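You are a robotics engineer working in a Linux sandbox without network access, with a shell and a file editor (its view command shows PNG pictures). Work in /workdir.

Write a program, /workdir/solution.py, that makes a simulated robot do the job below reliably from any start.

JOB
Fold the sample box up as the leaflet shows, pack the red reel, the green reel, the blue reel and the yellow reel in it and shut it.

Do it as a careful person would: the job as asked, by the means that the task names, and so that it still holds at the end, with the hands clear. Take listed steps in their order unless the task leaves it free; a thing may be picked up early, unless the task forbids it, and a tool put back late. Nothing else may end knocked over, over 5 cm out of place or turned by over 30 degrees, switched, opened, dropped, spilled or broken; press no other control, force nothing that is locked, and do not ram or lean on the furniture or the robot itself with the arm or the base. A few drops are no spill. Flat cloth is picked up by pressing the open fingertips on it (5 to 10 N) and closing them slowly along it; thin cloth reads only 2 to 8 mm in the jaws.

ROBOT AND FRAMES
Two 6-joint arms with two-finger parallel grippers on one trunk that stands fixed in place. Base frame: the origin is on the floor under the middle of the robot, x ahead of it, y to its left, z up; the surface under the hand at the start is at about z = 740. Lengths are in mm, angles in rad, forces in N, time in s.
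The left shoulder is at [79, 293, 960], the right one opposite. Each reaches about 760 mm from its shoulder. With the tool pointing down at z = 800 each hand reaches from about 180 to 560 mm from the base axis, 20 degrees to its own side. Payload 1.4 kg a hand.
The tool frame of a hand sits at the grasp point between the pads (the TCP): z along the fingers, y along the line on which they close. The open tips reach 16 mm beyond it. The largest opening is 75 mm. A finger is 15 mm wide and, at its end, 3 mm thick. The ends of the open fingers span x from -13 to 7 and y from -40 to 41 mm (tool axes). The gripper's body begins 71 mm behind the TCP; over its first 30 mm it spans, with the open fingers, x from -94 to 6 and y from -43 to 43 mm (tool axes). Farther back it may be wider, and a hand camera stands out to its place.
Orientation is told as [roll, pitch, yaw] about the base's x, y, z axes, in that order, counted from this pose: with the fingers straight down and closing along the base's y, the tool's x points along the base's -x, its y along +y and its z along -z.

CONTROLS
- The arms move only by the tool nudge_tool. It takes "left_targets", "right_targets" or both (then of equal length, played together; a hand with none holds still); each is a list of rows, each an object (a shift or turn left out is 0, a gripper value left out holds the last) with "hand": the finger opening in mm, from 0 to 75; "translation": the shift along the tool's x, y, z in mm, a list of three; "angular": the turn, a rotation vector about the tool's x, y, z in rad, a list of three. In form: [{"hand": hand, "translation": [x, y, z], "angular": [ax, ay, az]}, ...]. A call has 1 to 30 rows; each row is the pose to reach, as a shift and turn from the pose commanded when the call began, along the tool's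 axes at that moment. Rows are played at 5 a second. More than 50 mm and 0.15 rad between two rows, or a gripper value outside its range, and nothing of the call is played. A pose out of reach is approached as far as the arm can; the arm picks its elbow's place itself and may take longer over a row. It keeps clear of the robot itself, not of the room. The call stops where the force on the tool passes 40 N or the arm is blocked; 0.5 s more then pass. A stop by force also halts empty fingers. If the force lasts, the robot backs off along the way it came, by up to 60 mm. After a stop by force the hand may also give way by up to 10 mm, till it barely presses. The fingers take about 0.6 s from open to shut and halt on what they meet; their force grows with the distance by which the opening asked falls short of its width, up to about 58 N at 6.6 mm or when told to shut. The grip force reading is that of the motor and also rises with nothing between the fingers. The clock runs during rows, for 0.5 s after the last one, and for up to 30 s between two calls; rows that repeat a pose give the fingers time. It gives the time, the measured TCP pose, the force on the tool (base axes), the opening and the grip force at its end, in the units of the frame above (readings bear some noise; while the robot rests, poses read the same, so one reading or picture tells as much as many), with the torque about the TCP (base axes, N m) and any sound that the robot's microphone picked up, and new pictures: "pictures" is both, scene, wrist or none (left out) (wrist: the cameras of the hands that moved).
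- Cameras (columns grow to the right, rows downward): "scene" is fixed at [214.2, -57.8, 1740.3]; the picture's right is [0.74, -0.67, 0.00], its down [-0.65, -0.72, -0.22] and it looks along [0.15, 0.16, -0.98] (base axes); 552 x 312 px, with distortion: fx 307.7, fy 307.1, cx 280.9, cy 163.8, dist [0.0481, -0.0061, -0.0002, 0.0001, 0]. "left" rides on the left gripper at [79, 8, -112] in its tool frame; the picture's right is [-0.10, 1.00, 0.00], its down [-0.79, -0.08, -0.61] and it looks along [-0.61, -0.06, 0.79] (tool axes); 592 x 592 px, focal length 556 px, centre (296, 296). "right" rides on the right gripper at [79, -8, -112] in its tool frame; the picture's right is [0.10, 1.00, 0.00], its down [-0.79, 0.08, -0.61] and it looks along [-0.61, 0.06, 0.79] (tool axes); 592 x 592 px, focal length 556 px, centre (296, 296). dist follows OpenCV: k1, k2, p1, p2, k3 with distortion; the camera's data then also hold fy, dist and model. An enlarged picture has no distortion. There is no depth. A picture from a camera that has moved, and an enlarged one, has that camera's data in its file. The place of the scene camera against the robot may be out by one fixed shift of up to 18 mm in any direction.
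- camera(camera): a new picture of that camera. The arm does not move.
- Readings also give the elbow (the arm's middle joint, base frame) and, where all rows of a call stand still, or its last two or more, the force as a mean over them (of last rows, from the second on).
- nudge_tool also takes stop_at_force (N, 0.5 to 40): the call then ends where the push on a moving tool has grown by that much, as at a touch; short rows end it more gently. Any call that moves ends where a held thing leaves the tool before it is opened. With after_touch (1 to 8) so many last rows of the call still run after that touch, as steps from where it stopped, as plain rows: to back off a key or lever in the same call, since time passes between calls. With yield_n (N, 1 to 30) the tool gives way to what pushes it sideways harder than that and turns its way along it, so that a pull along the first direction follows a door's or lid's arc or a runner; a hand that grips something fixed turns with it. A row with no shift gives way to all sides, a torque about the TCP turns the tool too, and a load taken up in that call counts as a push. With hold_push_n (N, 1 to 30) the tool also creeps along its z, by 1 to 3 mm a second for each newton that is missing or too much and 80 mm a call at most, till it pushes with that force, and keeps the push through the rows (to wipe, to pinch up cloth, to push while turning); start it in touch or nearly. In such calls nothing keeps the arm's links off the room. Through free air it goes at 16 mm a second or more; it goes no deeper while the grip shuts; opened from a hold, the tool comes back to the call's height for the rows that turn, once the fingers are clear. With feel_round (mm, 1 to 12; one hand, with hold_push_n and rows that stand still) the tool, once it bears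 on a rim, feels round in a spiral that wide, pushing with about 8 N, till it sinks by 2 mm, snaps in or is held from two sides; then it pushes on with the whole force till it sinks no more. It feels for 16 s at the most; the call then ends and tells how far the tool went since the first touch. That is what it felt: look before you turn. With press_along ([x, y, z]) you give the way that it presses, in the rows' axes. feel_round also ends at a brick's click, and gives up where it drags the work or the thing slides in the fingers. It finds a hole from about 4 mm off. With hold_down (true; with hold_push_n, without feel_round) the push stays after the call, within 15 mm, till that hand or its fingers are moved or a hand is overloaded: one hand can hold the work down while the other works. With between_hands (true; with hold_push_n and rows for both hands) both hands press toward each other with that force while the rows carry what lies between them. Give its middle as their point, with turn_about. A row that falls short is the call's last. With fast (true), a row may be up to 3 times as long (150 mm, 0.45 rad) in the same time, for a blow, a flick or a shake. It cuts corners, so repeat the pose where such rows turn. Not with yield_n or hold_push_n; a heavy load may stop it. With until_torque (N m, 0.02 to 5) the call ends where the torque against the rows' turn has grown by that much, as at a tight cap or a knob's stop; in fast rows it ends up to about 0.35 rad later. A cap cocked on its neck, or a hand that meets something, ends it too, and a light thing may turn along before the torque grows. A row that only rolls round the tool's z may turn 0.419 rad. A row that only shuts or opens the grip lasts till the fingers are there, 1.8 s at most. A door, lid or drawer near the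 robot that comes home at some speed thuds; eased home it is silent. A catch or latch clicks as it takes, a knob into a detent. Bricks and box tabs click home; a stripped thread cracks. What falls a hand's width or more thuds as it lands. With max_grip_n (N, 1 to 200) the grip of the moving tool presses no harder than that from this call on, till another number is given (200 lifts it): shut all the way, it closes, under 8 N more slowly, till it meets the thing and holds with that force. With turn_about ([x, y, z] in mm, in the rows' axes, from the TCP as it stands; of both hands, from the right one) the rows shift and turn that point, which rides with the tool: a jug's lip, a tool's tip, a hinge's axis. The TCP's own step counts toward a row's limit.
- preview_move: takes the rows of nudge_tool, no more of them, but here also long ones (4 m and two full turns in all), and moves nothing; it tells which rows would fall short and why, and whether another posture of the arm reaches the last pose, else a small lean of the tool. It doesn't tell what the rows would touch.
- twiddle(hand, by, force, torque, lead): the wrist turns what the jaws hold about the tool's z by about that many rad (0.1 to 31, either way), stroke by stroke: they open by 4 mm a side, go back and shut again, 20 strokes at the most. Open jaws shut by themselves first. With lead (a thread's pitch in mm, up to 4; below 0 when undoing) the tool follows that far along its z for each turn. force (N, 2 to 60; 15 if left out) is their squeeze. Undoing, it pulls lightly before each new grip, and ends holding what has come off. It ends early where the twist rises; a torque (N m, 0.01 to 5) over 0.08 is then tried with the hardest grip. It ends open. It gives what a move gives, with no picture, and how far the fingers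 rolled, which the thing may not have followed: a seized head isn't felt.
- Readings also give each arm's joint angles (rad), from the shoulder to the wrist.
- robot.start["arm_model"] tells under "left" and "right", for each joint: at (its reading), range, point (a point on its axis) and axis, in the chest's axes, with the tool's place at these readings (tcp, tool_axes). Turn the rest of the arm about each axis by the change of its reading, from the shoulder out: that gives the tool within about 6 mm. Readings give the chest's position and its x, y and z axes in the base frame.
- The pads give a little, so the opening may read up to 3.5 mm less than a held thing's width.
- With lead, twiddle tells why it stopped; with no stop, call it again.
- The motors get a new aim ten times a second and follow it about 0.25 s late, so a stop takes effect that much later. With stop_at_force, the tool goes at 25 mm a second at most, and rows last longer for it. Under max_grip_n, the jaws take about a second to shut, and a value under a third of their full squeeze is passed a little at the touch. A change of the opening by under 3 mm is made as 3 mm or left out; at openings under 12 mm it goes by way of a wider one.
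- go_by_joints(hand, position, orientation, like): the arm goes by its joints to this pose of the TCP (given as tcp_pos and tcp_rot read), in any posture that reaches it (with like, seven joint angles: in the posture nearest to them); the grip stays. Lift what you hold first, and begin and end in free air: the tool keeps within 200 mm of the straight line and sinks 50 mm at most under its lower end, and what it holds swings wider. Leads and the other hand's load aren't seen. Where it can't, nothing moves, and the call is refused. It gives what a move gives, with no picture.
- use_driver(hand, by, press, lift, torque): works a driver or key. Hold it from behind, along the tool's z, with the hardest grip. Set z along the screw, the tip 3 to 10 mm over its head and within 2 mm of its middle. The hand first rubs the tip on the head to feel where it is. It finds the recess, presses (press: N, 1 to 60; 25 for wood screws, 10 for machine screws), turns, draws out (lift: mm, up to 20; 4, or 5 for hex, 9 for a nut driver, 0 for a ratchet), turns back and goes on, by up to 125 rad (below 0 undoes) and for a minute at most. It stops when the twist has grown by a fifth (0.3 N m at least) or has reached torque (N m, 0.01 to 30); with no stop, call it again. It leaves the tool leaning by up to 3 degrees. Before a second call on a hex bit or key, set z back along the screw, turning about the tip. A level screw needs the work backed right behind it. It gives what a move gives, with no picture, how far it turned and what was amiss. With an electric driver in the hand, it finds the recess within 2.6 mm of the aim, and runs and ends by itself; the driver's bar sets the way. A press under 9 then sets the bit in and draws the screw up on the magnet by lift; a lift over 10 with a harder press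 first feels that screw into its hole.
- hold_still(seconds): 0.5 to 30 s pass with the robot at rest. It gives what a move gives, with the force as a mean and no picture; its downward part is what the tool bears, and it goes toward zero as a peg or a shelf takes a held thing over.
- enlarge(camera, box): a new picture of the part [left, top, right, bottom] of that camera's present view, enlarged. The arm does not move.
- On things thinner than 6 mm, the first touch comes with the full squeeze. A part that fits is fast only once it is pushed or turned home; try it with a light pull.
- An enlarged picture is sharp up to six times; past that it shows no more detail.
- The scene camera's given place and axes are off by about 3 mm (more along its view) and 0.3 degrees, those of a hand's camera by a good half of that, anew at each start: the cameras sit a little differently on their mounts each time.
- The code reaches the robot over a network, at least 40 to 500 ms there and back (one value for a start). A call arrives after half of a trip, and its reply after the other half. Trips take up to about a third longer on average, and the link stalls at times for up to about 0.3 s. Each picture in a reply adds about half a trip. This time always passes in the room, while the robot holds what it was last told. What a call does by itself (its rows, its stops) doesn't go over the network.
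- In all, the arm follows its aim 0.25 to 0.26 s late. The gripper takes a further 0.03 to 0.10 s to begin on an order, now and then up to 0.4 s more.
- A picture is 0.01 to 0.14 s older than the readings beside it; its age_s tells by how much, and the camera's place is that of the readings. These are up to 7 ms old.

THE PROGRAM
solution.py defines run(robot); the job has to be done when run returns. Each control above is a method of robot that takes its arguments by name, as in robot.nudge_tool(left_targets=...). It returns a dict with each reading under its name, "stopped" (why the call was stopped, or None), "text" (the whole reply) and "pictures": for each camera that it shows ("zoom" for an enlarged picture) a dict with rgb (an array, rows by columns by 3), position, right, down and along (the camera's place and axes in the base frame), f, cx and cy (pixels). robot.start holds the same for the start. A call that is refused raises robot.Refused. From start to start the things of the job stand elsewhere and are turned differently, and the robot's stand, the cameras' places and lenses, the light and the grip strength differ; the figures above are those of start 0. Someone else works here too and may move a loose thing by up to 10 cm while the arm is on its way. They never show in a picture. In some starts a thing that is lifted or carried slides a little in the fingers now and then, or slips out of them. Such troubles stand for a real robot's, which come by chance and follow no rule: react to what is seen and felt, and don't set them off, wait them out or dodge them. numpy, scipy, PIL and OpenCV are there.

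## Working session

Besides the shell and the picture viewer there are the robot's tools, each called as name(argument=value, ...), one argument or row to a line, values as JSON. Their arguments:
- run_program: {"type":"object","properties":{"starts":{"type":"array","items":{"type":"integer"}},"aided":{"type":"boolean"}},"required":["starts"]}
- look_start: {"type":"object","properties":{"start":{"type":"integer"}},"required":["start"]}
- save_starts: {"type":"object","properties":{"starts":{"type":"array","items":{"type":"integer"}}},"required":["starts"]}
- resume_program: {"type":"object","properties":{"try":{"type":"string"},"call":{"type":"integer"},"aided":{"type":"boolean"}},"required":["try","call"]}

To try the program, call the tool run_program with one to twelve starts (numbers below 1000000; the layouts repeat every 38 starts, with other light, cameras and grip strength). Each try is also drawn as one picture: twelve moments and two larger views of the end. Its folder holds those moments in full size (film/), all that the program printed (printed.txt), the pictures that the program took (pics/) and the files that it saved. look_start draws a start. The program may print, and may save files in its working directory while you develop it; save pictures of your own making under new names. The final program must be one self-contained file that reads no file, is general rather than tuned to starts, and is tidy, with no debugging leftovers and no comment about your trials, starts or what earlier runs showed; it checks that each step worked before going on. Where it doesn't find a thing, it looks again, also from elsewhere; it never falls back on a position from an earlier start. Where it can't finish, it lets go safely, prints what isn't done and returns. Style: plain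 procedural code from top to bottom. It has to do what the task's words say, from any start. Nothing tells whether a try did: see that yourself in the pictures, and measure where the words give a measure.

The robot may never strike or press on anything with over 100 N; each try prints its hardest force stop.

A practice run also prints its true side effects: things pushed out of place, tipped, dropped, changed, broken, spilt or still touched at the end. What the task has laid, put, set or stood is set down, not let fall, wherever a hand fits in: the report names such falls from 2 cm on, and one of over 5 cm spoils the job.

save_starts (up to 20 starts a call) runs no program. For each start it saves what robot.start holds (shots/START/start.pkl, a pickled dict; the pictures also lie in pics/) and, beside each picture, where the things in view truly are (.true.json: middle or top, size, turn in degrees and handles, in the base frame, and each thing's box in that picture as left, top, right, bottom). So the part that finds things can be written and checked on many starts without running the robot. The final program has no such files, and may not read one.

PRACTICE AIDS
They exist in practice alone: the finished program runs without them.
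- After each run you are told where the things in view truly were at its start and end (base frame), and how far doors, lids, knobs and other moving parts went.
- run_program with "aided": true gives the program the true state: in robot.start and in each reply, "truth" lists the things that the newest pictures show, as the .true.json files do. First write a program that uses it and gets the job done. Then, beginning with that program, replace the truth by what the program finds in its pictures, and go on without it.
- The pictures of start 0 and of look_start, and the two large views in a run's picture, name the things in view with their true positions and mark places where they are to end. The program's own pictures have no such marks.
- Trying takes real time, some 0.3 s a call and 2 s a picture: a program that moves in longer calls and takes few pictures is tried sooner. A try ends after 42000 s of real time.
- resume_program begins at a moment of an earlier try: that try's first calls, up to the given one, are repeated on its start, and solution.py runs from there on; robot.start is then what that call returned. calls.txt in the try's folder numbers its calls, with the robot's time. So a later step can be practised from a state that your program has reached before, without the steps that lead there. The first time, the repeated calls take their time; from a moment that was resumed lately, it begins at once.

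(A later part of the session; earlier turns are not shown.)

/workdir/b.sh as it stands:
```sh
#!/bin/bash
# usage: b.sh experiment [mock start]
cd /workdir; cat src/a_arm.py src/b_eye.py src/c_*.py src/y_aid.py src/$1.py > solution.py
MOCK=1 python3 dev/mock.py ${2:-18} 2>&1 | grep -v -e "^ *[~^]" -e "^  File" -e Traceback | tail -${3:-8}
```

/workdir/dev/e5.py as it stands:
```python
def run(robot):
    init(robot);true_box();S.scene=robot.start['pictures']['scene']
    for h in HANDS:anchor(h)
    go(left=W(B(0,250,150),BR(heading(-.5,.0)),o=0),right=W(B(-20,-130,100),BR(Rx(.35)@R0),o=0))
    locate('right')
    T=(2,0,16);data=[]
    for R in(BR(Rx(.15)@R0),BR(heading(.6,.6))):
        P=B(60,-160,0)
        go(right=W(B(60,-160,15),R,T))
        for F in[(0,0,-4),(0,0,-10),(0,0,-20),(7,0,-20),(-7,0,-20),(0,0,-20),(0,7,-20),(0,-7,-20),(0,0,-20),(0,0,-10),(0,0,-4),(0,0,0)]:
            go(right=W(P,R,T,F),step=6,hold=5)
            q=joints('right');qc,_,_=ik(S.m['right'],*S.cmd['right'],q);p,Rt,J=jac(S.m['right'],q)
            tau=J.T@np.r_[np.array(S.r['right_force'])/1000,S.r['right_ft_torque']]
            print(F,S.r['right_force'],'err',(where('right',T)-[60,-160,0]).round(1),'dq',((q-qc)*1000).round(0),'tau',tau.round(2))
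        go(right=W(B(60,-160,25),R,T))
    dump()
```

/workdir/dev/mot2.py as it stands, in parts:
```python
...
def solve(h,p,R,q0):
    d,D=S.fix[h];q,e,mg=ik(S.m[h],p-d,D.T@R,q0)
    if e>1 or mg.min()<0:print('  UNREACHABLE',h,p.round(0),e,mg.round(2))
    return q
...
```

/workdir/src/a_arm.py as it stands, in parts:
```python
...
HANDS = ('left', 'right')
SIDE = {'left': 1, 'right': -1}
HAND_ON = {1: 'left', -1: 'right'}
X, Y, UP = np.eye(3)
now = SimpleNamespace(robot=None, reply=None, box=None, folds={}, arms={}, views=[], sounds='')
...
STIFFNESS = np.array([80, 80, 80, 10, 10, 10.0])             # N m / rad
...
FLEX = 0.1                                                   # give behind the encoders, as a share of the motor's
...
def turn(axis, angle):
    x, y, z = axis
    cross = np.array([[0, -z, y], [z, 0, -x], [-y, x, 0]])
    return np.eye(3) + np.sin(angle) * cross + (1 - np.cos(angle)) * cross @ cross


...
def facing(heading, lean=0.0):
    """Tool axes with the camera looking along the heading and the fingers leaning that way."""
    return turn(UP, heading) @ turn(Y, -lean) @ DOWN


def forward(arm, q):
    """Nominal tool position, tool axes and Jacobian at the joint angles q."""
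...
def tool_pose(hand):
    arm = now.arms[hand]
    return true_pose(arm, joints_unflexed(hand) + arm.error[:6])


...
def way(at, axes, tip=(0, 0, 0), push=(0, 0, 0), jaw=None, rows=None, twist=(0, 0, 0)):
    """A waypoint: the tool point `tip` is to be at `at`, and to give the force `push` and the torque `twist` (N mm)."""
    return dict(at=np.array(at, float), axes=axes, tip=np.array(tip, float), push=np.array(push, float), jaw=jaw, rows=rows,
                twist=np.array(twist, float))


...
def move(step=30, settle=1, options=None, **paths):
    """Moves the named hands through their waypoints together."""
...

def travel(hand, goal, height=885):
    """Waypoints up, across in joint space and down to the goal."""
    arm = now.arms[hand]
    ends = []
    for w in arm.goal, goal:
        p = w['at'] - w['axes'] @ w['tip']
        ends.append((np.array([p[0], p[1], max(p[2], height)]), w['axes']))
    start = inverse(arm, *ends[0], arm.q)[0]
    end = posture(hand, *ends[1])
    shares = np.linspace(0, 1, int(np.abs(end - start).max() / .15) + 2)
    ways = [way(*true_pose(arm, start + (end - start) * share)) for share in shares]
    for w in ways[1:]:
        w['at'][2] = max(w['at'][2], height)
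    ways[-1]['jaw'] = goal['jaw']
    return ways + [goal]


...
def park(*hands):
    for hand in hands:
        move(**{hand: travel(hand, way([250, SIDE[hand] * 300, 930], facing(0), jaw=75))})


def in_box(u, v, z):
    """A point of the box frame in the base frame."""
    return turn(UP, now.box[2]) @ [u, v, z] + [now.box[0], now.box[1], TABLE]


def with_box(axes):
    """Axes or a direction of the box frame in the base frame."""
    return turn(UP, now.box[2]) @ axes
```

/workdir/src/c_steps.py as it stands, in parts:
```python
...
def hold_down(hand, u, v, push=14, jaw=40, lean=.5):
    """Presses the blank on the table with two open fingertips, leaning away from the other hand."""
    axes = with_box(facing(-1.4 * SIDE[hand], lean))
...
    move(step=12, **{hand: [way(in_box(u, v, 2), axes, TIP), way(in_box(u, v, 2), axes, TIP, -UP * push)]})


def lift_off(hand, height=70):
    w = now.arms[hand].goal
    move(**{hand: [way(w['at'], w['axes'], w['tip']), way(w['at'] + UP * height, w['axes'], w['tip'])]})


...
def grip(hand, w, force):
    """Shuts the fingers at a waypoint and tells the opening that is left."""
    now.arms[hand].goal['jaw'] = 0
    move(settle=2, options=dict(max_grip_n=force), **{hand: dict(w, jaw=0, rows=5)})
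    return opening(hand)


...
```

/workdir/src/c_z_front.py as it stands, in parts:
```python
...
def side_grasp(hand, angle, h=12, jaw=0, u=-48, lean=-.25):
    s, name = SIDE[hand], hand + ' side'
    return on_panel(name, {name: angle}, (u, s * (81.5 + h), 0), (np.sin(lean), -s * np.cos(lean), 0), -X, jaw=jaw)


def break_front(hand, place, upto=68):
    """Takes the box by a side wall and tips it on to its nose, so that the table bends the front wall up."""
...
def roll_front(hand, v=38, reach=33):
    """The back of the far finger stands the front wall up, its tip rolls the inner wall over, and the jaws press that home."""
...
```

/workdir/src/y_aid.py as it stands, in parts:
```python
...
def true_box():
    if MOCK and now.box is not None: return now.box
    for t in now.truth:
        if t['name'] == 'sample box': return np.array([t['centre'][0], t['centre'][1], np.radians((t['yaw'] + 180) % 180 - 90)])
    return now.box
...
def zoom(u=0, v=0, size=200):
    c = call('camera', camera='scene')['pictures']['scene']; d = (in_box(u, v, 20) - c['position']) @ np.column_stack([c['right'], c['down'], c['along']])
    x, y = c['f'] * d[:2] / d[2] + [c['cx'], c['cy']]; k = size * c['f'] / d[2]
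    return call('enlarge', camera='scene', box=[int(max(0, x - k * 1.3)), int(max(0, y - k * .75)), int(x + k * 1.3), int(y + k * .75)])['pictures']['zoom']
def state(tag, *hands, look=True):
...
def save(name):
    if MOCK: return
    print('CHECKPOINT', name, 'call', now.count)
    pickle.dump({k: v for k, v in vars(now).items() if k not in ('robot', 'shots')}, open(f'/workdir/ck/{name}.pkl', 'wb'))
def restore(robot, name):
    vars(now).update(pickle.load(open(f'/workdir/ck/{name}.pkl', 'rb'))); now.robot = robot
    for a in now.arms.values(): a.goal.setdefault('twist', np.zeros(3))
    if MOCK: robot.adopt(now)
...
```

```bash
cd /workdir; cat src/c_steps.py src/c_z_front.py; cat src/y_aid.py; cat src/e5.py
```

```text
# ---------------------------------------------------------------- steps

TIP = (4, 0, 16)


def flat_panels():
    def flat(name):
        return name is None or abs(now.folds.get(name, 0)) < 3 and flat(PANELS[name][0])
    return [name for name in PANELS if flat(name)]


def drag_blank(goal):
    """Slides the flat blank to a place under two pressing fingertips."""
    hand = 'left' if now.box[1] + goal[1] > 0 else 'right'

    def at(z, push=0):
        return way(in_box(20, 0, z), with_box(facing(0, .25)), TIP, -UP * push, 75)

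    move(**{hand: travel(hand, at(25))})
    move(step=8, **{hand: [at(2), at(2, 7)]})
    state('press', hand)
    now.box = np.array(goal)
    move(step=10, **{hand: at(2, 7)})
    state('dragged', hand)
    move(**{hand: [at(2), at(60)]})
    return hand


def flap(name, hand, hinge, inward, length, heading, lean):
    inward = np.array([*inward, 0.0])
    axes = facing(heading, lean)
    return SimpleNamespace(name=name, hand=hand, hinge=np.array([*hinge, CARD]), inward=inward, length=length,
                           axes=axes, sense=np.sign(axes[:, 1] @ inward))


def astride(f, finger, across, z, roll, gap, push=0, jaw=None, rows=None):
    """The open hand astride a crease, with its inner (1) or outer (-1) fingertip or their middle (0)
    so far inside the crease and over the card, rolled inwards."""
    return way(in_box(*(f.hinge + f.inward * across + UP * z)), with_box(turn(np.cross(UP, f.inward), roll) @ f.axes),
               (4, finger * f.sense * (gap / 2 + 1.5), 16), -UP * push, gap if jaw is None else jaw, rows)


def break_crease(f, upto=50, push=27):
    """One fingertip holds the blank down while the other takes the flap by its edge and lifts it."""
    hand, out = f.hand, -f.length - 5
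    move(options=dict(max_grip_n=12), **{hand: astride(f, -1, out, 10, -.05, 74)})
    move(step=6, **{hand: [astride(f, -1, out, -CARD - .5, -.05, 74), astride(f, -1, out, -CARD, -.05, 74, 3),
                           astride(f, 0, out + 38.5, -1.4, -.026, 74, 14)]})
    state('down', hand, look=False)
    now.arms[hand].goal['jaw'] = 0
    move(**{hand: astride(f, 0, out + 40.5, -1.4, -.026, 74, push, 0, 4)})
    state('closed', hand)
    inside = opening(hand) + 1.5 - f.length
    ways = []
    for angle in np.radians(np.arange(0, upto + 1, 2.5)):
        y, z = inside + f.length * np.cos(angle), f.length * np.sin(angle) - 1.4
        roll = np.arctan2(z, y) + .01
        ways.append(astride(f, 1, inside, 0, roll, np.hypot(y, z) - 1.5, push, 0, 1))
    move(**{hand: ways})
    state('rolled', hand)
    gap = now.arms[hand].goal['jaw'] = opening(hand)
    move(**{hand: [astride(f, 1, inside, 0, roll, gap, rows=3), astride(f, 1, inside, 8, roll, 75), astride(f, 0, -10, 60, 0, 74)]})


def hold_down(hand, u, v, push=14, jaw=40, lean=.5):
    """Presses the blank on the table with two open fingertips, leaning away from the other hand."""
    axes = with_box(facing(-1.4 * SIDE[hand], lean))
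    move(**{hand: travel(hand, way(in_box(u, v, 60), axes, TIP, jaw=jaw))})
    move(step=12, **{hand: [way(in_box(u, v, 2), axes, TIP), way(in_box(u, v, 2), axes, TIP, -UP * push)]})


def lift_off(hand, height=70):
    w = now.arms[hand].goal
    move(**{hand: [way(w['at'], w['axes'], w['tip']), way(w['at'] + UP * height, w['axes'], w['tip'])]})


def sweep(f, upto, roll=-.15, gap=40, last=5):
    """The outer finger's pad takes the raised flap by its edge and carries it over, then its tip presses it down."""
    hand, start = f.hand, now.folds[f.name]
    axes = with_box(turn(np.cross(UP, f.inward), roll) @ f.axes)

    def pad(across, z, push=(0, 0)):
        return way(in_box(*(f.hinge + f.inward * across + UP * (z - CARD / 2))), axes, (4, -f.sense * gap / 2, 16),
                   with_box(f.inward * push[0] + UP * push[1]), gap)

    def on_arc(degrees, force):
        a = np.radians(degrees)
        out, normal = np.array([-np.cos(a), np.sin(a)]), np.array([np.sin(a), np.cos(a)])
        depth = np.interp(degrees, [50, 85], [f.length * np.sin(np.radians(start)) - 4, 11])
        along = out if a > np.pi / 2 + roll else np.array([np.sin(roll), np.cos(roll)])
        return pad(*(out * f.length - normal * CARD / 2 - along * depth), force * (normal if degrees > 90 else np.array([1, .3 * normal[1]])))

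    first = on_arc(start, 0)
    outside = dict(first, at=first['at'] - with_box(f.inward) * 9)
    move(step=12, **{hand: [dict(outside, at=outside['at'] + UP * 40), outside, first, on_arc(start, 3)]})
    state('touch', hand)
    angles = np.linspace(start, upto, int((upto - start) / 5))
    for part in np.array_split(angles, 4):
        move(**{hand: [on_arc(a, np.interp(a, [start, 60, upto - 15, upto], [3, 4, 4.5, last])) for a in part]})
        state('arc %.0f' % part[-1], hand)
    move(**{hand: [on_arc(a, np.interp(a, [upto - 40, upto], [0, 3])) for a in np.arange(upto, 55, -12)] + [pad(-f.length * .6, f.length + 25)]})


def truth_folds(name, guess):
    state('now'); now.folds = true_folds() if not MOCK else dict(now.folds, **{name: guess})


def raise_flap(f, hold, upto, **k):
    hand = f.hand
    move(settle=2, **{hand: travel(hand, astride(f, 0, -10, 75, 0, 74), 840)})
    relocate(hand, flat_panels())
    if now.folds.get(f.name, 0) < 10:
        break_crease(f); truth_folds(f.name, 23)
        relocate(hand, flat_panels())
    other = HAND_ON[-SIDE[hand]]
    hold_down(other, *hold); state('hold', other)
    sweep(f, upto, **k); lift_off(other); truth_folds(f.name, upto / 2)


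def on_panel(name, folds, at, fingers, spine, tip=(0, 0, 16), push=(0, 0, 0), jaw=None):
    """A waypoint told in the flat blank's axes and carried along by a folded panel.

    The fingers point along `fingers`, and their straight backs look as nearly as they can along `spine`.
    """
    R, shift = panel_pose(name, {**now.folds, **folds})
    z = np.array(fingers) / np.linalg.norm(fingers)
    y = np.cross(z, spine) / np.linalg.norm(np.cross(z, spine))
    return way(in_box(*(R @ at + shift)), with_box(R @ np.column_stack([np.cross(y, z), y, z])), tip, with_box(R @ push), jaw)


def raised(w, height, **changes):
    return dict(w, at=w['at'] + UP * height, **changes)


def grip(hand, w, force):
    """Shuts the fingers at a waypoint and tells the opening that is left."""
    now.arms[hand].goal['jaw'] = 0
    move(settle=2, options=dict(max_grip_n=force), **{hand: dict(w, jaw=0, rows=5)})
    return opening(hand)


def fold_ear(hand, end, first, upto, lean, spine=1, radius=41):
    """Pinches an ear and turns it about its crease; end is -1 in front and 1 behind."""
    s, name = SIDE[hand], f"{hand} {'front' if end < 0 else 'back'} ear"

    def at(angle, jaw, h=26):
        return on_panel(name, {name: angle}, (end * (68.2 + radius), s * (81.5 + h), 0), (end * np.sin(lean), -s * np.cos(lean), 0), -end * X * spine, jaw=jaw)

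    first = max(first, now.folds.get(name, 0))
    move(**{hand: travel(hand, at(first, 36, 75))})
    move(step=15, **{hand: at(first, 36)})
    grip(hand, at(first, 0), 16)
    move(**{hand: [at(a, 0) for a in np.linspace(first, upto, int((upto - first) / 6))]})
    rest = max(first, upto * .53)
    move(**{hand: [at(a, 0) for a in np.linspace(upto, rest + 15, 6)] + [at(rest + 5, 30), at(rest, 30, 80)]})
    truth_folds(name, rest)


def squeeze_ear(hand, end, radius=38, h=26):
    """One finger backs the side wall while the other sweeps the ear round and presses it flat."""
    s, name = SIDE[hand], f"{hand} {'front' if end < 0 else 'back'} ear"
    edge, farthest = (7, 30) if end > 0 else (-19, 20)

    def at(angle, force=0, h=h, clear=0):
        a = np.radians(angle)
        inner = np.sin(a) * min(radius, farthest / max(np.cos(a), .1)) - np.interp(angle, [50, 90, 120], [10, 0, -1.5])
        gap = max(inner + 2 + clear, 15 if angle < 90 else 0)
        beyond = min(radius * np.cos(a), farthest) + 1.5 * np.sin(a)
        return on_panel(hand + ' side', {}, (end * (68.2 + beyond), s * (81.5 + h), inner + np.interp(angle, [90, 130], [0, 4])), (0, -s, 0), -X,
                        (edge, -s * gap / 2, 16), force * np.array([-end * np.sin(a) ** .5, 0, max(0, np.cos(a))]), gap)

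    start = now.folds[name] - 18
    move(**{hand: travel(hand, at(start, 0, 75, 10))})
    move(step=15, **{hand: [at(start, 0, h, 10)] + [at(a, 1.3, h, np.interp(a, [110, 135], [10, 0])) for a in np.linspace(start, 165, 20)]})
    grip(hand, at(175), 12); state('flat', hand)
    move(**{hand: [at(a) for a in np.linspace(168, 78, 24)] + [at(75, 0, 80, 6)]})
    truth_folds(name, 91)


def swung(w, pitch, shift=0, height=0, push=(0, 0, 0), twist=0):
    """A waypoint carried along with the box, which is tipped nose down about its front crease, shifted and raised."""
    R, centre = turn(with_box(Y), -np.radians(pitch)), in_box(-71.6, 0, 0)
    return way(centre + R @ (w['at'] - centre) + with_box([shift, 0, height]), R @ w['axes'], w['tip'], with_box(push), w['jaw'],
               twist=with_box(-Y) * twist)


def side_grasp(hand, angle, h=12, jaw=0, u=-48, lean=-.25):
    s, name = SIDE[hand], hand + ' side'
    return on_panel(name, {name: angle}, (u, s * (81.5 + h), 0), (np.sin(lean), -s * np.cos(lean), 0), -X, jaw=jaw)


def break_front(hand, place, upto=68):
    """Takes the box by a side wall and tips it on to its nose, so that the table bends the front wall up."""
    angle = now.folds[hand + ' side']
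    move(**{hand: travel(hand, side_grasp(hand, angle, 75, 30))})
    move(step=15, **{hand: side_grasp(hand, angle, jaw=30)})
    grip(hand, side_grasp(hand, angle), 200); state('grip', hand)
    held = side_grasp(hand, 84)
    nearest = max(place, now.table_edge + 175)

    def tipped(degrees, load=1):
        shift = max(nearest, np.interp(degrees, [5, 30, 56], [345, 395, 445])) - now.box[0]
        down = np.interp(degrees, [0, 15, 30], [6, 6, 4]) * load
        return swung(held, degrees, shift, 0, (load * (15 < degrees < 56) * 1.5, 0, -down), np.interp(degrees, [0, 10, 25], [100, 500, 300]) * load)

    move(step=10, **{hand: [held, tipped(0, 0)]})
    move(**{hand: [tipped(a) for a in np.linspace(0, upto, 24)]}); state('tip', hand)
    move(**{hand: [tipped(a, np.interp(a, [upto / 2, upto], [0, .8])) for a in np.linspace(upto, 0, 18)]})
    now.box = np.array([place, *now.box[1:]])
    move(step=10, **{hand: [side_grasp(hand, 84), side_grasp(hand, 76), side_grasp(hand, 74, jaw=30), side_grasp(hand, 74, 75, 30, lean=0)]})
    truth_folds('front', upto / 2 - 3)


def roll_front(hand, v=38, reach=33):
    """The back of the far finger stands the front wall up, its tip rolls the inner wall over, and the jaws press that home."""
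    s, rest = SIDE[hand], now.folds['front']

    def at(total, force=0, back=0, up=0):
        a = np.radians(total)
        folds = {'front': min(total, 90), 'top': np.clip(total - 90, 0, 90), 'inner': max(total - 180, 0)}
        R, shift = panel_pose('inner', folds)
        if total < 111:
            point = R @ [-173.9, s * v, -1.4] + shift - [8, 0, 13.5]
        else:
            point = R @ [-126.4 - reach, s * v, -1.4] + shift - X * np.interp(total, [160, 200], [3, 0])
        jaw = np.interp(total, [70, 120, 190, 215], [0, 60, 60, point[0] + 75]) if total < 215 else point[0] + 75
        normal = np.array([np.sin(a), 0, np.cos(a)]) if total > 90 else X
        if total > 215:
            normal[0] = 0
        axes = with_box(facing(-s * np.pi / 2, np.interp(total, [50, 110], [.25, .45])))
        return way(in_box(*(point - X * back + UP * up)), axes, (4, s * jaw / 2, 16), with_box(normal * force), jaw)

    move(step=12, options=dict(max_grip_n=200), **{hand: travel(hand, at(rest, 0, 8, 50)) + [at(rest, 0, 8), at(rest), at(rest, 2)]}); state('touch', hand)
    for part in np.array_split(np.arange(rest, 266, 4.), 10):
        move(**{hand: [at(a, np.interp(a, [rest, 60, 88, 100, 112, 130, 180, 200, 215, 235], [2, 3, 3, 6, 7, 5, 6, 10, 9, 6])) for a in part]}); state('roll %.0f' % part[-1], hand)
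    grip(hand, at(270), 200); state('home', hand)
    w = now.arms[hand].goal
    move(step=10, **{hand: [dict(w, jaw=40, tip=np.array([4, 0, 16.])), raised(w, 70, jaw=40, tip=np.array([4, 0, 16.]))]})

# ================================================================ development aids
import pickle, os, time
np.set_printoptions(precision=2, suppress=True, linewidth=190)
NAMES = {'inner wall': 'inner', 'wall top': 'top', 'front wall': 'front', 'back wall': 'back', 'left lid wing': 'left wing', 'right lid wing': 'right wing'}
_call = call
now.count = 0; now.truth = []; now.shots = []
MOCK = bool(os.environ.get('MOCK'))
def call(control, **a):
    r = _call(control, **a); now.count += 1
    if r.get('truth'): now.truth = r['truth']
    if r.get('stopped') or 'out of reach' in r['text']: print('   TEXT', [l for l in r['text'].split('\n') if not l.startswith(('left_', 'right_', 'chest'))])
    return r
def note(*a):
    if not MOCK: print('  .', *a)
def true_box():
    if MOCK and now.box is not None: return now.box
    for t in now.truth:
        if t['name'] == 'sample box': return np.array([t['centre'][0], t['centre'][1], np.radians((t['yaw'] + 180) % 180 - 90)])
    return now.box
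def true_folds():
    out = {}
    for t in now.truth:
        if 'now' in t and t['name'].startswith('sample box '):
            n = t['name'][11:]; out['tuck' if 'tuck' in n else NAMES.get(n, n)] = t['now']
    return out
def scene(): call('camera', camera='scene')
def zoom(u=0, v=0, size=200):
    c = call('camera', camera='scene')['pictures']['scene']; d = (in_box(u, v, 20) - c['position']) @ np.column_stack([c['right'], c['down'], c['along']])
    x, y = c['f'] * d[:2] / d[2] + [c['cx'], c['cy']]; k = size * c['f'] / d[2]
    return call('enlarge', camera='scene', box=[int(max(0, x - k * 1.3)), int(max(0, y - k * .75)), int(x + k * 1.3), int(y + k * .75)])['pictures']['zoom']
def state(tag, *hands, look=True):
    if MOCK: return
    if look: scene()
    s = f'{tag} #{now.count}'
    for h in hands:
        w = now.arms[h].goal; p, R = tool_pose(h)
        s += f" {h[0]} e{(turn(UP, now.box[2]).T @ (p + R @ w['tip'] - w['at'])).round().astype(int).tolist()} F{np.round(now.reply[h + '_force']).astype(int).tolist()} o{opening(h)} g{now.reply[h + '_grasp_force']:.0f}".replace(', ', ',')
    b = [t for t in now.truth if t['name'] == 'sample box']
    if b: s += f" | {b[0]['centre'][0]:.0f},{b[0]['centre'][1]:.0f},{b[0]['centre'][2]:.0f} y{b[0]['yaw'] + 90:.0f} t{b[0]['tilt']}"
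    s += ' ' + ' '.join((''.join(w[0] for w in n.split()) if ' ' in n else n) + f'={a:.0f}' for n, a in true_folds().items() if abs(a) > 1.5)
    print(s, now.sounds); now.sounds = ''
def save(name):
    if MOCK: return
    print('CHECKPOINT', name, 'call', now.count)
    pickle.dump({k: v for k, v in vars(now).items() if k not in ('robot', 'shots')}, open(f'/workdir/ck/{name}.pkl', 'wb'))
def restore(robot, name):
    vars(now).update(pickle.load(open(f'/workdir/ck/{name}.pkl', 'rb'))); now.robot = robot
    for a in now.arms.values(): a.goal.setdefault('twist', np.zeros(3))
    if MOCK: robot.adopt(now)
    elif abs(robot.start['t'] - now.reply['t']) > .8: print('RESUME MISMATCH', robot.start['t'], now.reply['t'])
if MOCK:
    match_outline = lambda *a: True
    fit_errors = lambda *a: []
    relocate = lambda *a, **k: None

_aims = aims
now.room = 9
def aims(hand, rows):
    out = _aims(hand, rows); w = min(out, key=lambda r: r.room)
    if MOCK and w.room < .04: print('   room', hand, now.count, round(w.room, 3), w.goal['at'].round(), w.aim)
    return out

def room(hand, w):
    arm = now.arms[hand]; p = w['at'] - w['axes'] @ w['tip']; q = posture(hand, p, w['axes']); q, miss = inverse(arm, p, w['axes'], q)
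    r = np.minimum(q - arm.limits[:, 0], arm.limits[:, 1] - q)
    return f'{r.min():5.2f}j{r.argmin()}' if miss < 1 else '  far  '
def run(robot):
    restore(robot, 'ears7'); now.table_edge = 120
    break_front('left', 378); park('left')
    move(settle=2, right=travel('right', way(in_box(40, -20, 110), with_box(facing(0, .1)), jaw=75)))
    relocate('right', flat_panels()); park('right')
    hold_down('left', 28, 48, 20, 20); save('front7')
    roll_front('right'); lift_off('left'); state('free'); park(*HANDS); zoom()
    save('rolled7')
```

```bash
cd /workdir; cat > src/e5.py <<'EOF'
def run(robot):
    restore(robot, 'ears7'); now.table_edge = 120
    break_front('left', 378); park('left')
    state('put'); now.box = true_box()
    hold_down('left', 28, 48, 20, 20); save('front7')
    roll_front('right'); lift_off('left'); state('free'); park(*HANDS); zoom()
    save('rolled7')
EOF
./b.sh e5 7 20; cat dev/mock.py; cat mont.py
```

```text
mock ok 29 calls
import sys,pickle,json,runpy,numpy as np,os
sys.path.insert(0,'/workdir/dev')
exec(open('/workdir/dev/kin.py').read())
class Refused(Exception):pass
class Mock:
    Refused=Refused
    def __init__(s,n):
        s.start=pickle.load(open(f'/workdir/shots/{n}/start.pkl','rb'));s.r=dict(s.start);s.m={h:make_model(s.start,h) for h in('left','right')}
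        s.truth=json.load(open(f'/workdir/shots/{n}/pics/000_scene.true.json'))['things'];s.start['truth']=s.truth;s.n=0
        s.pose={h:(np.array(s.r[h+'_tcp_pos']),rpy(s.r[h+'_tcp_rot'])) for h in s.m}
        s.q={h:ik(s.m[h],*s.pose[h],np.array(s.r[h+'_joint angles'])[JOINTS])[0] for h in s.m}
    def out(s,pics=()):
        s.n+=1;r=dict(s.r,truth=s.truth,stopped=None,text='',pictures={k:s.start['pictures'].get(k,s.start['pictures']['scene']) for k in pics})
        for h in s.m:
            q=np.zeros(7);q[JOINTS]=s.q[h];r[h+'_joint angles']=q.tolist();r[h+'_tcp_pos']=s.pose[h][0].tolist();r[h+'_tcp_rot']=to_rpy(s.pose[h][1]).tolist()
        s.r=r;return r
    def nudge_tool(s,**a):
        hs=[h for h in s.m if h+'_targets' in a]
        for h in hs:
            rows=a[h+'_targets'];assert 1<=len(rows)<=30;p0,R=s.pose[h];last=s.pose[h];bad=set();gap=99;where=[]
            for w in rows:
                p=p0+R@w.get('translation',[0,0,0]);Rn=R@Rot.from_rotvec(w.get('angular',[0,0,0])).as_matrix()
                assert np.linalg.norm(p-last[0])<=50 and np.linalg.norm(rotvec(last[1].T@Rn))<=.15,'long row';last=p,Rn
                s.q[h],e,mg=ik(s.m[h],p,Rn,s.q[h])
                if e>1 or mg.min()<0:bad.add(f'limit j{mg.argmin()}' if mg.min()<0 else 'reach')
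                o=w.get('hand',s.r[h+'_opening']);assert 0<=w.get('hand',0)<=75;o=69 if o==0 and s.r[h+'_opening']>=66 and p[2]<765 else max(o,2.5);s.r[h+'_opening']=o
                c=o/2+3.5;V=np.array([[7,c,16],[-8,c,16],[7,c+23,-60],[-80,c+23,-60],[-94,max(c+23,43),-75],[7,max(c+23,43),-100],[86,45,-108],[100,20,-125],[7,20,-100]])
                V=np.r_[V,V*[1,-1,1]]@Rn.T+p;t=np.linspace(0,1,12)[:,None,None];n=len(V)//2
                P=np.concatenate([(V[[i,i+n]]*t+V[[j,j+n]]*(1-t)).reshape(-1,3) for i,j in[(0,2),(1,3),(3,4),(2,5),(6,7),(6,8)]])
                z=P[(P[:,2]>775)&(P[:,2]<856),0]
                if len(z) and z.min()<166:gap,where=min((gap,where),(z.min()-164,p.round().tolist()));bad.add('platform')
            if bad:print('   MOCK',s.n,h,bad,round(gap),where or p.round())
            s.pose[h]=last
        k=a.get('pictures');return s.out({'wrist':hs,'both':hs+['scene'],'scene':['scene']}.get(k,()))
    def go_by_joints(s,hand,position,orientation,like=None):
        s.pose[hand]=np.array(position),rpy(orientation);s.q[hand]=ik(s.m[hand],*s.pose[hand],s.q[hand],200)[0];return s.out()
    def adopt(s,now):
        s.r=dict(now.reply);s.truth=now.truth
        for h,a in now.arms.items():
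            s.pose[h]=a.sent;s.q[h]=a.aim.copy();s.m[h]=dict(at=a.zero,lim=a.limits,pt=a.points,ax=a.axes,p=a.tcp,R=a.tool)
    def camera(s,camera):return s.out([camera])
    def enlarge(s,camera,box):return s.out(['zoom'])
    def hold_still(s,seconds):return s.out()
    def preview_move(s,**a):return s.out()
os.makedirs('/tmp/mock',exist_ok=True);os.chdir('/tmp/mock')
g=runpy.run_path('/workdir/solution.py');G=g['run'].__globals__
for k in():
    if k in G:G[k]=lambda *a,**k:None
m=Mock(int(sys.argv[1]));g['run'](m);print('mock ok',m.n,'calls')
import sys
from PIL import Image, ImageDraw
# usage: mont.py out cols scale files...
out=sys.argv[1];cols=int(sys.argv[2]);sc=float(sys.argv[3]);fs=sys.argv[4:]
ims=[Image.open(f).convert('RGB') for f in fs]
w=max(i.size[0] for i in ims);h=max(i.size[1] for i in ims)
rows=(len(ims)+cols-1)//cols
W=Image.new('RGB',(w*cols,h*rows))
for k,(i,f) in enumerate(zip(ims,fs)):
    d=ImageDraw.Draw(i);d.rectangle([0,0,110,12],fill=(0,0,0));d.text((2,0),f.split('/')[-1],fill=(255,255,0))
    W.paste(i,((k%cols)*w,(k//cols)*h))
W=W.resize((int(W.size[0]*sc),int(W.size[1]*sc)),Image.LANCZOS);W.save(out)
```

resume_program(
  try="050_start7",
  call=157,
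  aided=true,
)

```text
start 7: the program ran to its end; ended at 472 s after 46 calls; force stops 0; side effects: none; picture: runs/056_start7/film.png
truly, at the start (base frame, mm): sample box middle [306.0, -21.0, 741.0], turned -90.0 degrees; reel middle [336.0, 304.0, 754.0], turned 93.0 degrees; sample box inside top [307.0, -21.0, 743.0], turned -90.0 degrees; reel middle [246.0, 299.0, 754.0], turned 93.0 degrees; reel middle [303.0, -382.0, 754.0], turned -19.0 degrees; reel middle [332.0, -297.0, 754.0], turned -19.0 degrees; sample box left side middle [305.0, 85.0, 741.0], turned to -0.0 degrees (shut 90.0, open 0.0); sample box right back ear middle [401.0, -126.0, 741.0], turned to 0.0 degrees (shut 90.0, open 0.0); sample box right side middle [306.0, -126.0, 741.0], turned to -0.0 degrees (shut 90.0, open 0.0); sample box left back ear middle [400.0, 85.0, 741.0], turned to 0.0 degrees (shut 90.0, open 0.0); sample box left front ear middle [207.0, 84.0, 741.0], turned to -0.0 degrees (shut 90.0, open 0.0); sample box back wall middle [401.0, -20.0, 741.0], turned to -0.0 degrees (shut 90.0, open 0.0); sample box right lid wing middle [495.0, -115.0, 741.0], turned to 0.0 degrees (shut 90.0, open 0.0); sample box right front ear middle [209.0, -127.0, 741.0], turned to -0.0 degrees (shut 90.0, open 0.0); sample box front wall middle [210.0, -21.0, 741.0], turned to -0.0 degrees (shut 90.0, open 0.0); second sample tray middle [318.0, -340.0, 746.0], turned -19.0 degrees
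truly, at the end (base frame, mm): sample box middle [396.0, -20.0, 742.0], turned -89.0 degrees; reel middle [336.0, 304.0, 754.0], turned 93.0 degrees; sample box inside top [398.0, -20.0, 743.0], turned -89.0 degrees; reel middle [246.0, 299.0, 754.0], turned 93.0 degrees; reel middle [303.0, -382.0, 754.0], turned -19.0 degrees; reel middle [332.0, -297.0, 754.0], turned -19.0 degrees; first sample tray middle [291.0, 301.0, 746.0], turned 93.0 degrees; second sample tray middle [318.0, -340.0, 746.0], turned -19.0 degrees; sample box right front ear middle [326.0, -84.0, 775.0], turned to 84.7 degrees (shut 90.0, open 0.0); sample box right side middle [397.0, -111.0, 764.0], turned to 68.2 degrees (shut 90.0, open 0.0); sample box inner wall middle [272.0, -22.0, 800.0], turned to 1.2 degrees (shut 90.0, open 0.0); sample box wall top middle [290.0, -21.0, 780.0], turned to 1.1 degrees (shut 90.0, open 0.0); sample box left front ear middle [330.0, 40.0, 773.0], turned to 95.8 degrees (shut 90.0, open 0.0); sample box left side middle [395.0, 69.0, 765.0], turned to 72.3 degrees (shut 90.0, open 0.0); sample box front wall middle [308.0, -21.0, 759.0], turned to 47.5 degrees (shut 90.0, open 0.0); sample box right back ear middle [463.0, -85.0, 774.0], turned to 94.6 degrees (shut 90.0, open 0.0)
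truly, parts that move: sample box left side turns from 90 (shut) to 0 (open) degrees: -0 at the start, -0 to 85.4 on the way, 72.3 at the end; sample box right back ear turns from 90 (shut) to 0 (open) degrees: 0 at the start, 0 to 94.9 on the way, 94.6 at the end; sample box right side turns from 90 (shut) to 0 (open) degrees: -0 at the start, -0 to 72.3 on the way, 68.2 at the end; sample box left back ear turns from 90 (shut) to 0 (open) degrees: 0 at the start, 0 to 95.1 on the way, 94.9 at the end; sample box left front ear turns from 90 (shut) to 0 (open) degrees: -0 at the start, -0 to 110.8 on the way, 95.8 at the end; sample box back wall turns from 90 (shut) to 0 (open) degrees: -0 at the start, -0.9 to 0.8 on the way, 0.8 at the end; sample box right lid wing turns from 90 (shut) to 0 (open) degrees: 0 at the start, 0 to 0 on the way, 0 at the end; sample box right front ear turns from 90 (shut) to 0 (open) degrees: -0 at the start, -0 to 108.7 on the way, 84.7 at the end
grip #161 l e[-3,2,-3] F[-1,2,2] o1.9 g58 | 308,-21,742 y1 t0 lfe=96 ls=73 lbe=95 rfe=95 rs=72 rbe=95 
tip #164 l e[-6,4,-7] F[0,0,6] o1.9 g56 | 392,-17,807 y-1 t66 lfe=95 ls=85 front=66 lbe=95 rfe=94 rs=72 rbe=95 
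now #167 | 382,-22,742 y0 t0 lfe=95 ls=74 front=31 lbe=95 rfe=94 rs=72 
put #169 | 382,-22,742 y0 t0 rfe=94 rs=72 lfe=95 ls=74 front=31 rbe=95 
CHECKPOINT front7 call 171
touch #174 r e[7,1,0] F[-4,-3,0] o0.0 g44 | 382,-22,741 y0 t0 ls=74 lbe=95 lfe=95 front=31 rfe=94 rbe=95 rs=72 
roll 51 #176 r e[11,1,2] F[-3,0,-2] o0.0 g44 | 382,-22,741 y0 t0 ls=74 inner=3 lbe=95 top=3 lfe=95 front=52 rfe=94 rbe=95 rs=72 
roll 75 #178 r e[12,2,4] F[-2,0,-3] o6.1 g0 | 382,-22,741 y0 t0 ls=74 lbe=95 inner=6 top=7 lfe=95 rfe=94 front=71 rbe=95 rs=72 
roll 99 #180 r e[25,3,5] F[2,3,1] o35.3 g0 | 382,-22,741 y0 t0 ls=73 lbe=95 inner=8 top=10 lfe=111 rfe=109 front=96 rs=72 rbe=95 
roll 123 #182 r e[28,2,4] F[-2,-2,1] o59.3 g0 | 382,-22,741 y0 t0 ls=72 lbe=95 inner=2 top=3 rfe=95 lfe=96 front=78 rs=71 rbe=95 
roll 147 #184 r e[9,0,-3] F[-2,0,2] o59.3 g0 | 382,-22,741 y0 t0 ls=72 inner=2 lbe=95 top=3 rfe=95 front=74 lfe=96 rs=71 rbe=95 
roll 171 #186 r e[-6,-7,-11] F[-1,0,1] o59.3 g0 | 382,-22,741 y0 t0 ls=72 rfe=95 lbe=95 top=2 inner=2 front=70 lfe=96 rs=71 rbe=95 
roll 195 #188 r e[-37,-22,-24] F[-2,0,4] o55.5 g1 | 382,-22,741 y0 t0 rfe=76 ls=72 lbe=95 top=4 front=58 inner=3 lfe=96 rs=71 rbe=95 
roll 219 #190 r e[-24,-17,-19] F[0,0,2] o36.5 g1 | 382,-22,741 y0 t0 rfe=82 ls=72 lbe=95 front=72 top=4 inner=4 lfe=96 rs=68 rbe=95 
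roll 243 #192 r e[-18,-14,-10] F[2,-3,5] o33.8 g57 | 382,-22,741 y0 t0 rfe=82 ls=72 lbe=95 front=65 top=10 inner=11 lfe=96 rs=68 rbe=95 
roll 263 #194 r e[-14,-15,-7] F[2,-2,3] o33.8 g56 | 382,-22,741 y0 t0 rfe=82 ls=72 lbe=95 front=62 top=12 inner=12 lfe=96 rs=68 rbe=95 
home #196 r e[-11,-15,-6] F[2,-1,2] o33.8 g57 | 382,-22,741 y0 t0 rfe=82 ls=72 lbe=95 front=64 top=10 inner=11 lfe=96 rs=68 rbe=95 
free #199 | 396,-21,743 y1 t1 inner=2 top=3 rfe=85 ls=72 lbe=95 front=69 lfe=96 rs=68 rbe=95 
CHECKPOINT rolled7 call 203
```

```bash
cd /workdir; ls runs/056_start7/ runs/056_start7/film runs/056_start7/pics; python3 mont.py pics/a.png 3 0.75 runs/056_start7/film/*
```

```text
runs/056_start7/:
calls.txt
film
film.png
pics
printed.txt
solution.py

runs/056_start7/film:
00_386s.png
01_402s.png
02_410s.png
03_430s.png
04_435s.png
05_440s.png
06_442s.png
07_447s.png
08_452s.png
09_457s.png
10_461s.png
11_472s.png

runs/056_start7/pics:
194_zoom.json
194_zoom.png
198_scene.json
198_scene.png
201_scene.json
201_scene.png
204_scene.json
204_scene.png
206_scene.json
206_scene.png
211_scene.json
211_scene.png
213_scene.json
213_scene.png
215_scene.json
215_scene.png
217_scene.json
217_scene.png
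219_scene.json
219_scene.png
221_scene.json
221_scene.png
223_scene.json
223_scene.png
225_scene.json
225_scene.png
227_scene.json
227_scene.png
229_scene.json
229_scene.png
231_scene.json
231_scene.png
233_scene.json
233_scene.png
236_scene.json
236_scene.png
239_scene.json
239_scene.png
240_zoom.json
240_zoom.png
```

View /workdir/pics/a.png

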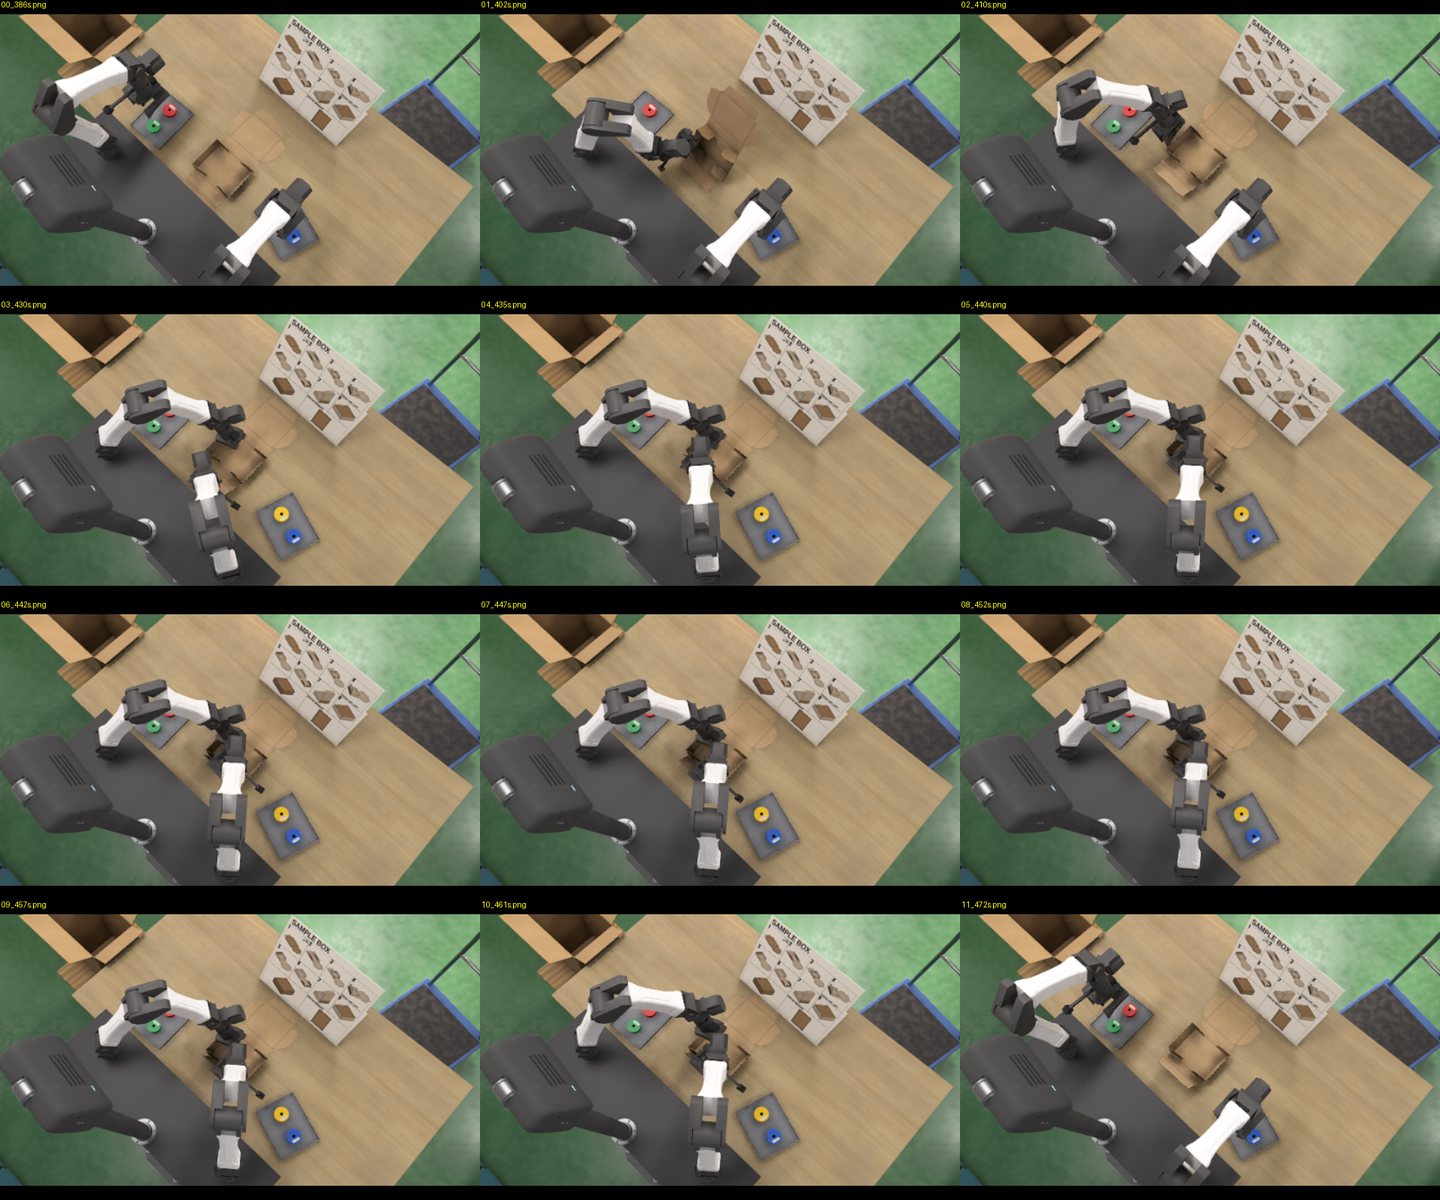

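```bash
cd /workdir; python3 - <<'EOF'
import re
s=open('src/a_arm.py').read()
s=s.replace('''def travel(hand, goal, height=885):''','''def lag(hand):
    """How far the tool's point is from its waypoint."""
    w = now.arms[hand].goal
    p, R = tool_pose(hand)
    return w['at'] - p - R @ w['tip']


def needed_push(hand, most, gain=.7):
    """The push that takes up most of the hand's lag."""
    arm = now.arms[hand]
    _, R, J = forward(arm, arm.q)
    J = J[:3] + np.cross(J[3:].T, R @ arm.goal['tip']).T
    push = arm.goal['push'] + gain * np.linalg.solve(J * (1 + FLEX) / STIFFNESS @ J.T / 1000, lag(hand))
    return push * min(1, most / np.linalg.norm(push))


def travel(hand, goal, height=885):''')
open('src/a_arm.py','w').write(s)
s=open('src/c_z_front.py').read()
s=s[:s.index('def roll_front')]+'''def hold_side(hand, u=15, upright=92, push=16):
    """Pinches a side wall, sets it upright and presses the box on the table by it."""
    angle = now.folds[hand + ' side']
    move(**{hand: travel(hand, side_grasp(hand, angle, 75, 30, u, .1))})
    move(step=15, **{hand: side_grasp(hand, angle, 14, 30, u, .1)})
    grip(hand, side_grasp(hand, angle, 14, 0, u, .1), 200)
    w = side_grasp(hand, upright, 14, 0, u, .1)
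    move(step=10, **{hand: [dict(w, push=-UP * 5), dict(w, push=-UP * push)]})


def work(hand, ways, holder, most=16):
    """Takes a hand through waypoints with whatever push they need, while the holder takes that push up."""
    held = now.arms[holder].goal
    for i, w in enumerate(ways):
        push = needed_push(hand, most)
        level = push * [1, 1, 0] * .7
        move(**{hand: dict(w, push=push), holder: dict(held, push=held['push'] * UP - level, twist=-np.cross(w['at'] - held['at'], level) * UP)})
        if i % 3 == 2: state('w %s %s' % ((turn(UP, -now.box[2]) @ (w['at'] - in_box(0, 0, 0)))[::2].round(), push.round(1)), hand)


def course(keys, step):
    """Rows of numbers a step apart along the line through the key rows, measured by their first two columns."""
    keys = np.array(keys, float)
    length = np.r_[0, np.linalg.norm(np.diff(keys[:, :2], axis=0), axis=1).cumsum()]
    return np.column_stack([np.interp(np.linspace(0, length[-1], int(length[-1] / step) + 2), length, column) for column in keys.T])


def roll_front(hand, v=38):
    """The back of the far finger stands the front wall up and wipes the inner wall over, and the jaws press that home."""
    s, other, rest = SIDE[hand], HAND_ON[-SIDE[hand]], np.radians(now.folds['front'])

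    def at(u, z, roll, lean, jaw):
        return way(in_box(u, s * v, z), with_box(turn(Y, roll) @ facing(-s * np.pi / 2, lean)), (4, s * jaw / 2, 16), jaw=jaw)

    u, z = -71.6 - 102 * np.cos(rest) - 12, 102 * np.sin(rest) - 16
    move(step=12, options=dict(max_grip_n=200), **{hand: travel(hand, at(u - 8, z + 50, 0, .25, 0)) + [at(u - 8, z, 0, .25, 0), at(u, z, 0, .25, 0)]})
    work(hand, [at(*row) for row in course([(u, z, 0, .25, 0), (-142, 63, .2, .3, 0), (-107, 70, .4, .4, 0)], 8)], other)
    work(hand, [at(*row) for row in course([(-104, 70, .4, .4, 0), (-60, 70, .4, .45, 0), (-50, 66, .3, .45, 0)], 5)], other)
    save('half7')
    work(hand, [at(*row) for row in course([(-49, 64, .25, .45, 15), (-44, 55, 0, .45, 62), (-43, 44, -.15, .45, 62), (-46, 35, -.1, .45, 45),
                                            (-52, 27, 0, .45, 25), (-60, 22, 0, .45, 13)], 3.5)], other)
    grip(hand, at(-68, 22, 0, .45, 0), 200); state('home', hand)
    move(step=10, **{hand: [at(-50, 22, 0, .45, 36), at(-50, 90, 0, .45, 36)]})
'''
open('src/c_z_front.py','w').write(s)
EOF
cat > src/e5.py <<'EOF'
def run(robot):
    restore(robot, 'front7')
    lift_off('left'); hold_side('left'); state('held', 'left'); save('held7')
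    roll_front('right'); state('off')
    move(left=[side_grasp('left', 90, 14, 0, 15, .1), side_grasp('left', 88, 14, 30, 15, .1), side_grasp('left', 88, 75, 30, 15, .1)]); state('free'); park(*HANDS); zoom()
    save('rolled7')
EOF
./b.sh e5 7 20
```

```text
mock ok 53 calls
```

resume_program(
  try="056_start7",
  call=171,
  aided=true,
)

```text
start 7: the program crashed; ended at 443 s after 8 calls; force stops 0; side effects: sample box left side is still touched; picture: runs/057_start7/film.png
truly, at the start (base frame, mm): sample box middle [306.0, -21.0, 741.0], turned -90.0 degrees; reel middle [336.0, 304.0, 754.0], turned 93.0 degrees; sample box inside top [307.0, -21.0, 743.0], turned -90.0 degrees; reel middle [246.0, 299.0, 754.0], turned 93.0 degrees; reel middle [303.0, -382.0, 754.0], turned -19.0 degrees; reel middle [332.0, -297.0, 754.0], turned -19.0 degrees; sample box left side middle [305.0, 85.0, 741.0], turned to -0.0 degrees (shut 90.0, open 0.0); sample box right back ear middle [401.0, -126.0, 741.0], turned to 0.0 degrees (shut 90.0, open 0.0); sample box right side middle [306.0, -126.0, 741.0], turned to -0.0 degrees (shut 90.0, open 0.0); sample box left back ear middle [400.0, 85.0, 741.0], turned to 0.0 degrees (shut 90.0, open 0.0); sample box left front ear middle [207.0, 84.0, 741.0], turned to -0.0 degrees (shut 90.0, open 0.0); sample box back wall middle [401.0, -20.0, 741.0], turned to -0.0 degrees (shut 90.0, open 0.0); sample box right lid wing middle [495.0, -115.0, 741.0], turned to 0.0 degrees (shut 90.0, open 0.0); sample box right front ear middle [209.0, -127.0, 741.0], turned to -0.0 degrees (shut 90.0, open 0.0); sample box front wall middle [210.0, -21.0, 741.0], turned to -0.0 degrees (shut 90.0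, open 0.0); second sample tray middle [318.0, -340.0, 746.0], turned -19.0 degrees
truly, at the end (base frame, mm): sample box middle [382.0, -19.0, 741.0], turned -90.0 degrees; reel middle [336.0, 304.0, 754.0], turned 93.0 degrees; sample box inside top [384.0, -19.0, 743.0], turned -90.0 degrees; reel middle [246.0, 299.0, 754.0], turned 93.0 degrees; reel middle [303.0, -382.0, 754.0], turned -19.0 degrees; reel middle [332.0, -297.0, 754.0], turned -19.0 degrees; sample box left side middle [382.0, 61.0, 766.0], turned to 92.0 degrees (shut 90.0, open 0.0); sample box inner wall middle [244.0, -20.0, 783.0], turned to 1.4 degrees (shut 90.0, open 0.0); sample box left back ear middle [448.0, 35.0, 765.0], turned to 95.1 degrees (shut 90.0, open 0.0); sample box left front ear middle [316.0, 32.0, 765.0], turned to 94.6 degrees (shut 90.0, open 0.0); sample box wall top middle [266.0, -20.0, 768.0], turned to 1.3 degrees (shut 90.0, open 0.0); sample box front wall middle [290.0, -19.0, 754.0], turned to 31.0 degrees (shut 90.0, open 0.0); sample box right front ear middle [316.0, -80.0, 773.0], turned to 93.6 degrees (shut 90.0, open 0.0); sample box back wall middle [478.0, -19.0, 741.0], turned to 0.0 degrees (shut 90.0, open 0.0); sample box right back ear middle [448.0, -82.0, 773.0], turned to 94.8 degrees (shut 90.0, open 0.0); sample box right side middle [382.0, -108.0, 765.0], turned to 72.3 degrees (shut 90.0, open 0.0)
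truly, parts that move: sample box left side turns from 90 (shut) to 0 (open) degrees: -0 at the start, -0 to 92 on the way, 92 at the end; sample box right back ear turns from 90 (shut) to 0 (open) degrees: 0 at the start, 0 to 94.9 on the way, 94.8 at the end; sample box right side turns from 90 (shut) to 0 (open) degrees: -0 at the start, -0 to 72.3 on the way, 72.3 at the end; sample box left back ear turns from 90 (shut) to 0 (open) degrees: 0 at the start, 0 to 95.1 on the way, 95.1 at the end; sample box left front ear turns from 90 (shut) to 0 (open) degrees: -0 at the start, -0 to 96 on the way, 94.6 at the end; sample box back wall turns from 90 (shut) to 0 (open) degrees: -0 at the start, -0.9 to 0.2 on the way, 0 at the end; sample box right lid wing turns from 90 (shut) to 0 (open) degrees: 0 at the start, 0 to 0 on the way, 0 at the end; sample box right front ear turns from 90 (shut) to 0 (open) degrees: -0 at the start, -0 to 94.9 on the way, 93.6 at the end
held #177 l e[1,-2,1] F[-4,3,16] o2.3 g57 | 382,-19,742 y0 t0 ls=92 lbe=95 lfe=95 front=31 rbe=95 rfe=94 rs=72 
CHECKPOINT held7 call 177
   TEXT ['t: 443.1', "right hand out of reach, approached as far as the arm can: row 5 (row 5: the arm would meet the robot's body; short by 5.0 mm and 0.0 rad)", "right joints allow a turn about the tool's z of: [2.793, 0.0]"]
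Traceback (most recent call last):
  File "solution.py", line 842, in run
    roll_front('right'); state('off')
    ~~~~~~~~~~^^^^^^^^^
  File "solution.py", line 764, in roll_front
    move(step=12, options=dict(max_grip_n=200), **{hand: travel(hand, at(u - 8, z + 50, 0, .25, 0)) + [at(u - 8, z, 0, .25, 0), at(u, z, 0, .25, 0)]})
    ~~~~^^^^^^^^^^^^^^^^^^^^^^^^^^^^^^^^^^^^^^^^^^^^^^^^^^^^^^^^^^^^^^^^^^^^^^^^^^^^^^^^^^^^^^^^^^^^^^^^^^^^^^^^^^^^^^^^^^^^^^^^^^^^^^^^^^^^^^^^^^^^^^
  File "solution.py", line 212, in move
    play({hand: path[first:first + 30] for hand, path in fine.items()}, options or {})
    ~~~~^^^^^^^^^^^^^^^^^^^^^^^^^^^^^^^^^^^^^^^^^^^^^^^^^^^^^^^^^^^^^^^^^^^^^^^^^^^^^^
  File "solution.py", line 229, in play
    raise Trouble(f"a move was cut short: {reply['stopped'] or 'out of reach'}")
<run_path>.Trouble: a move was cut short: out of reach
```

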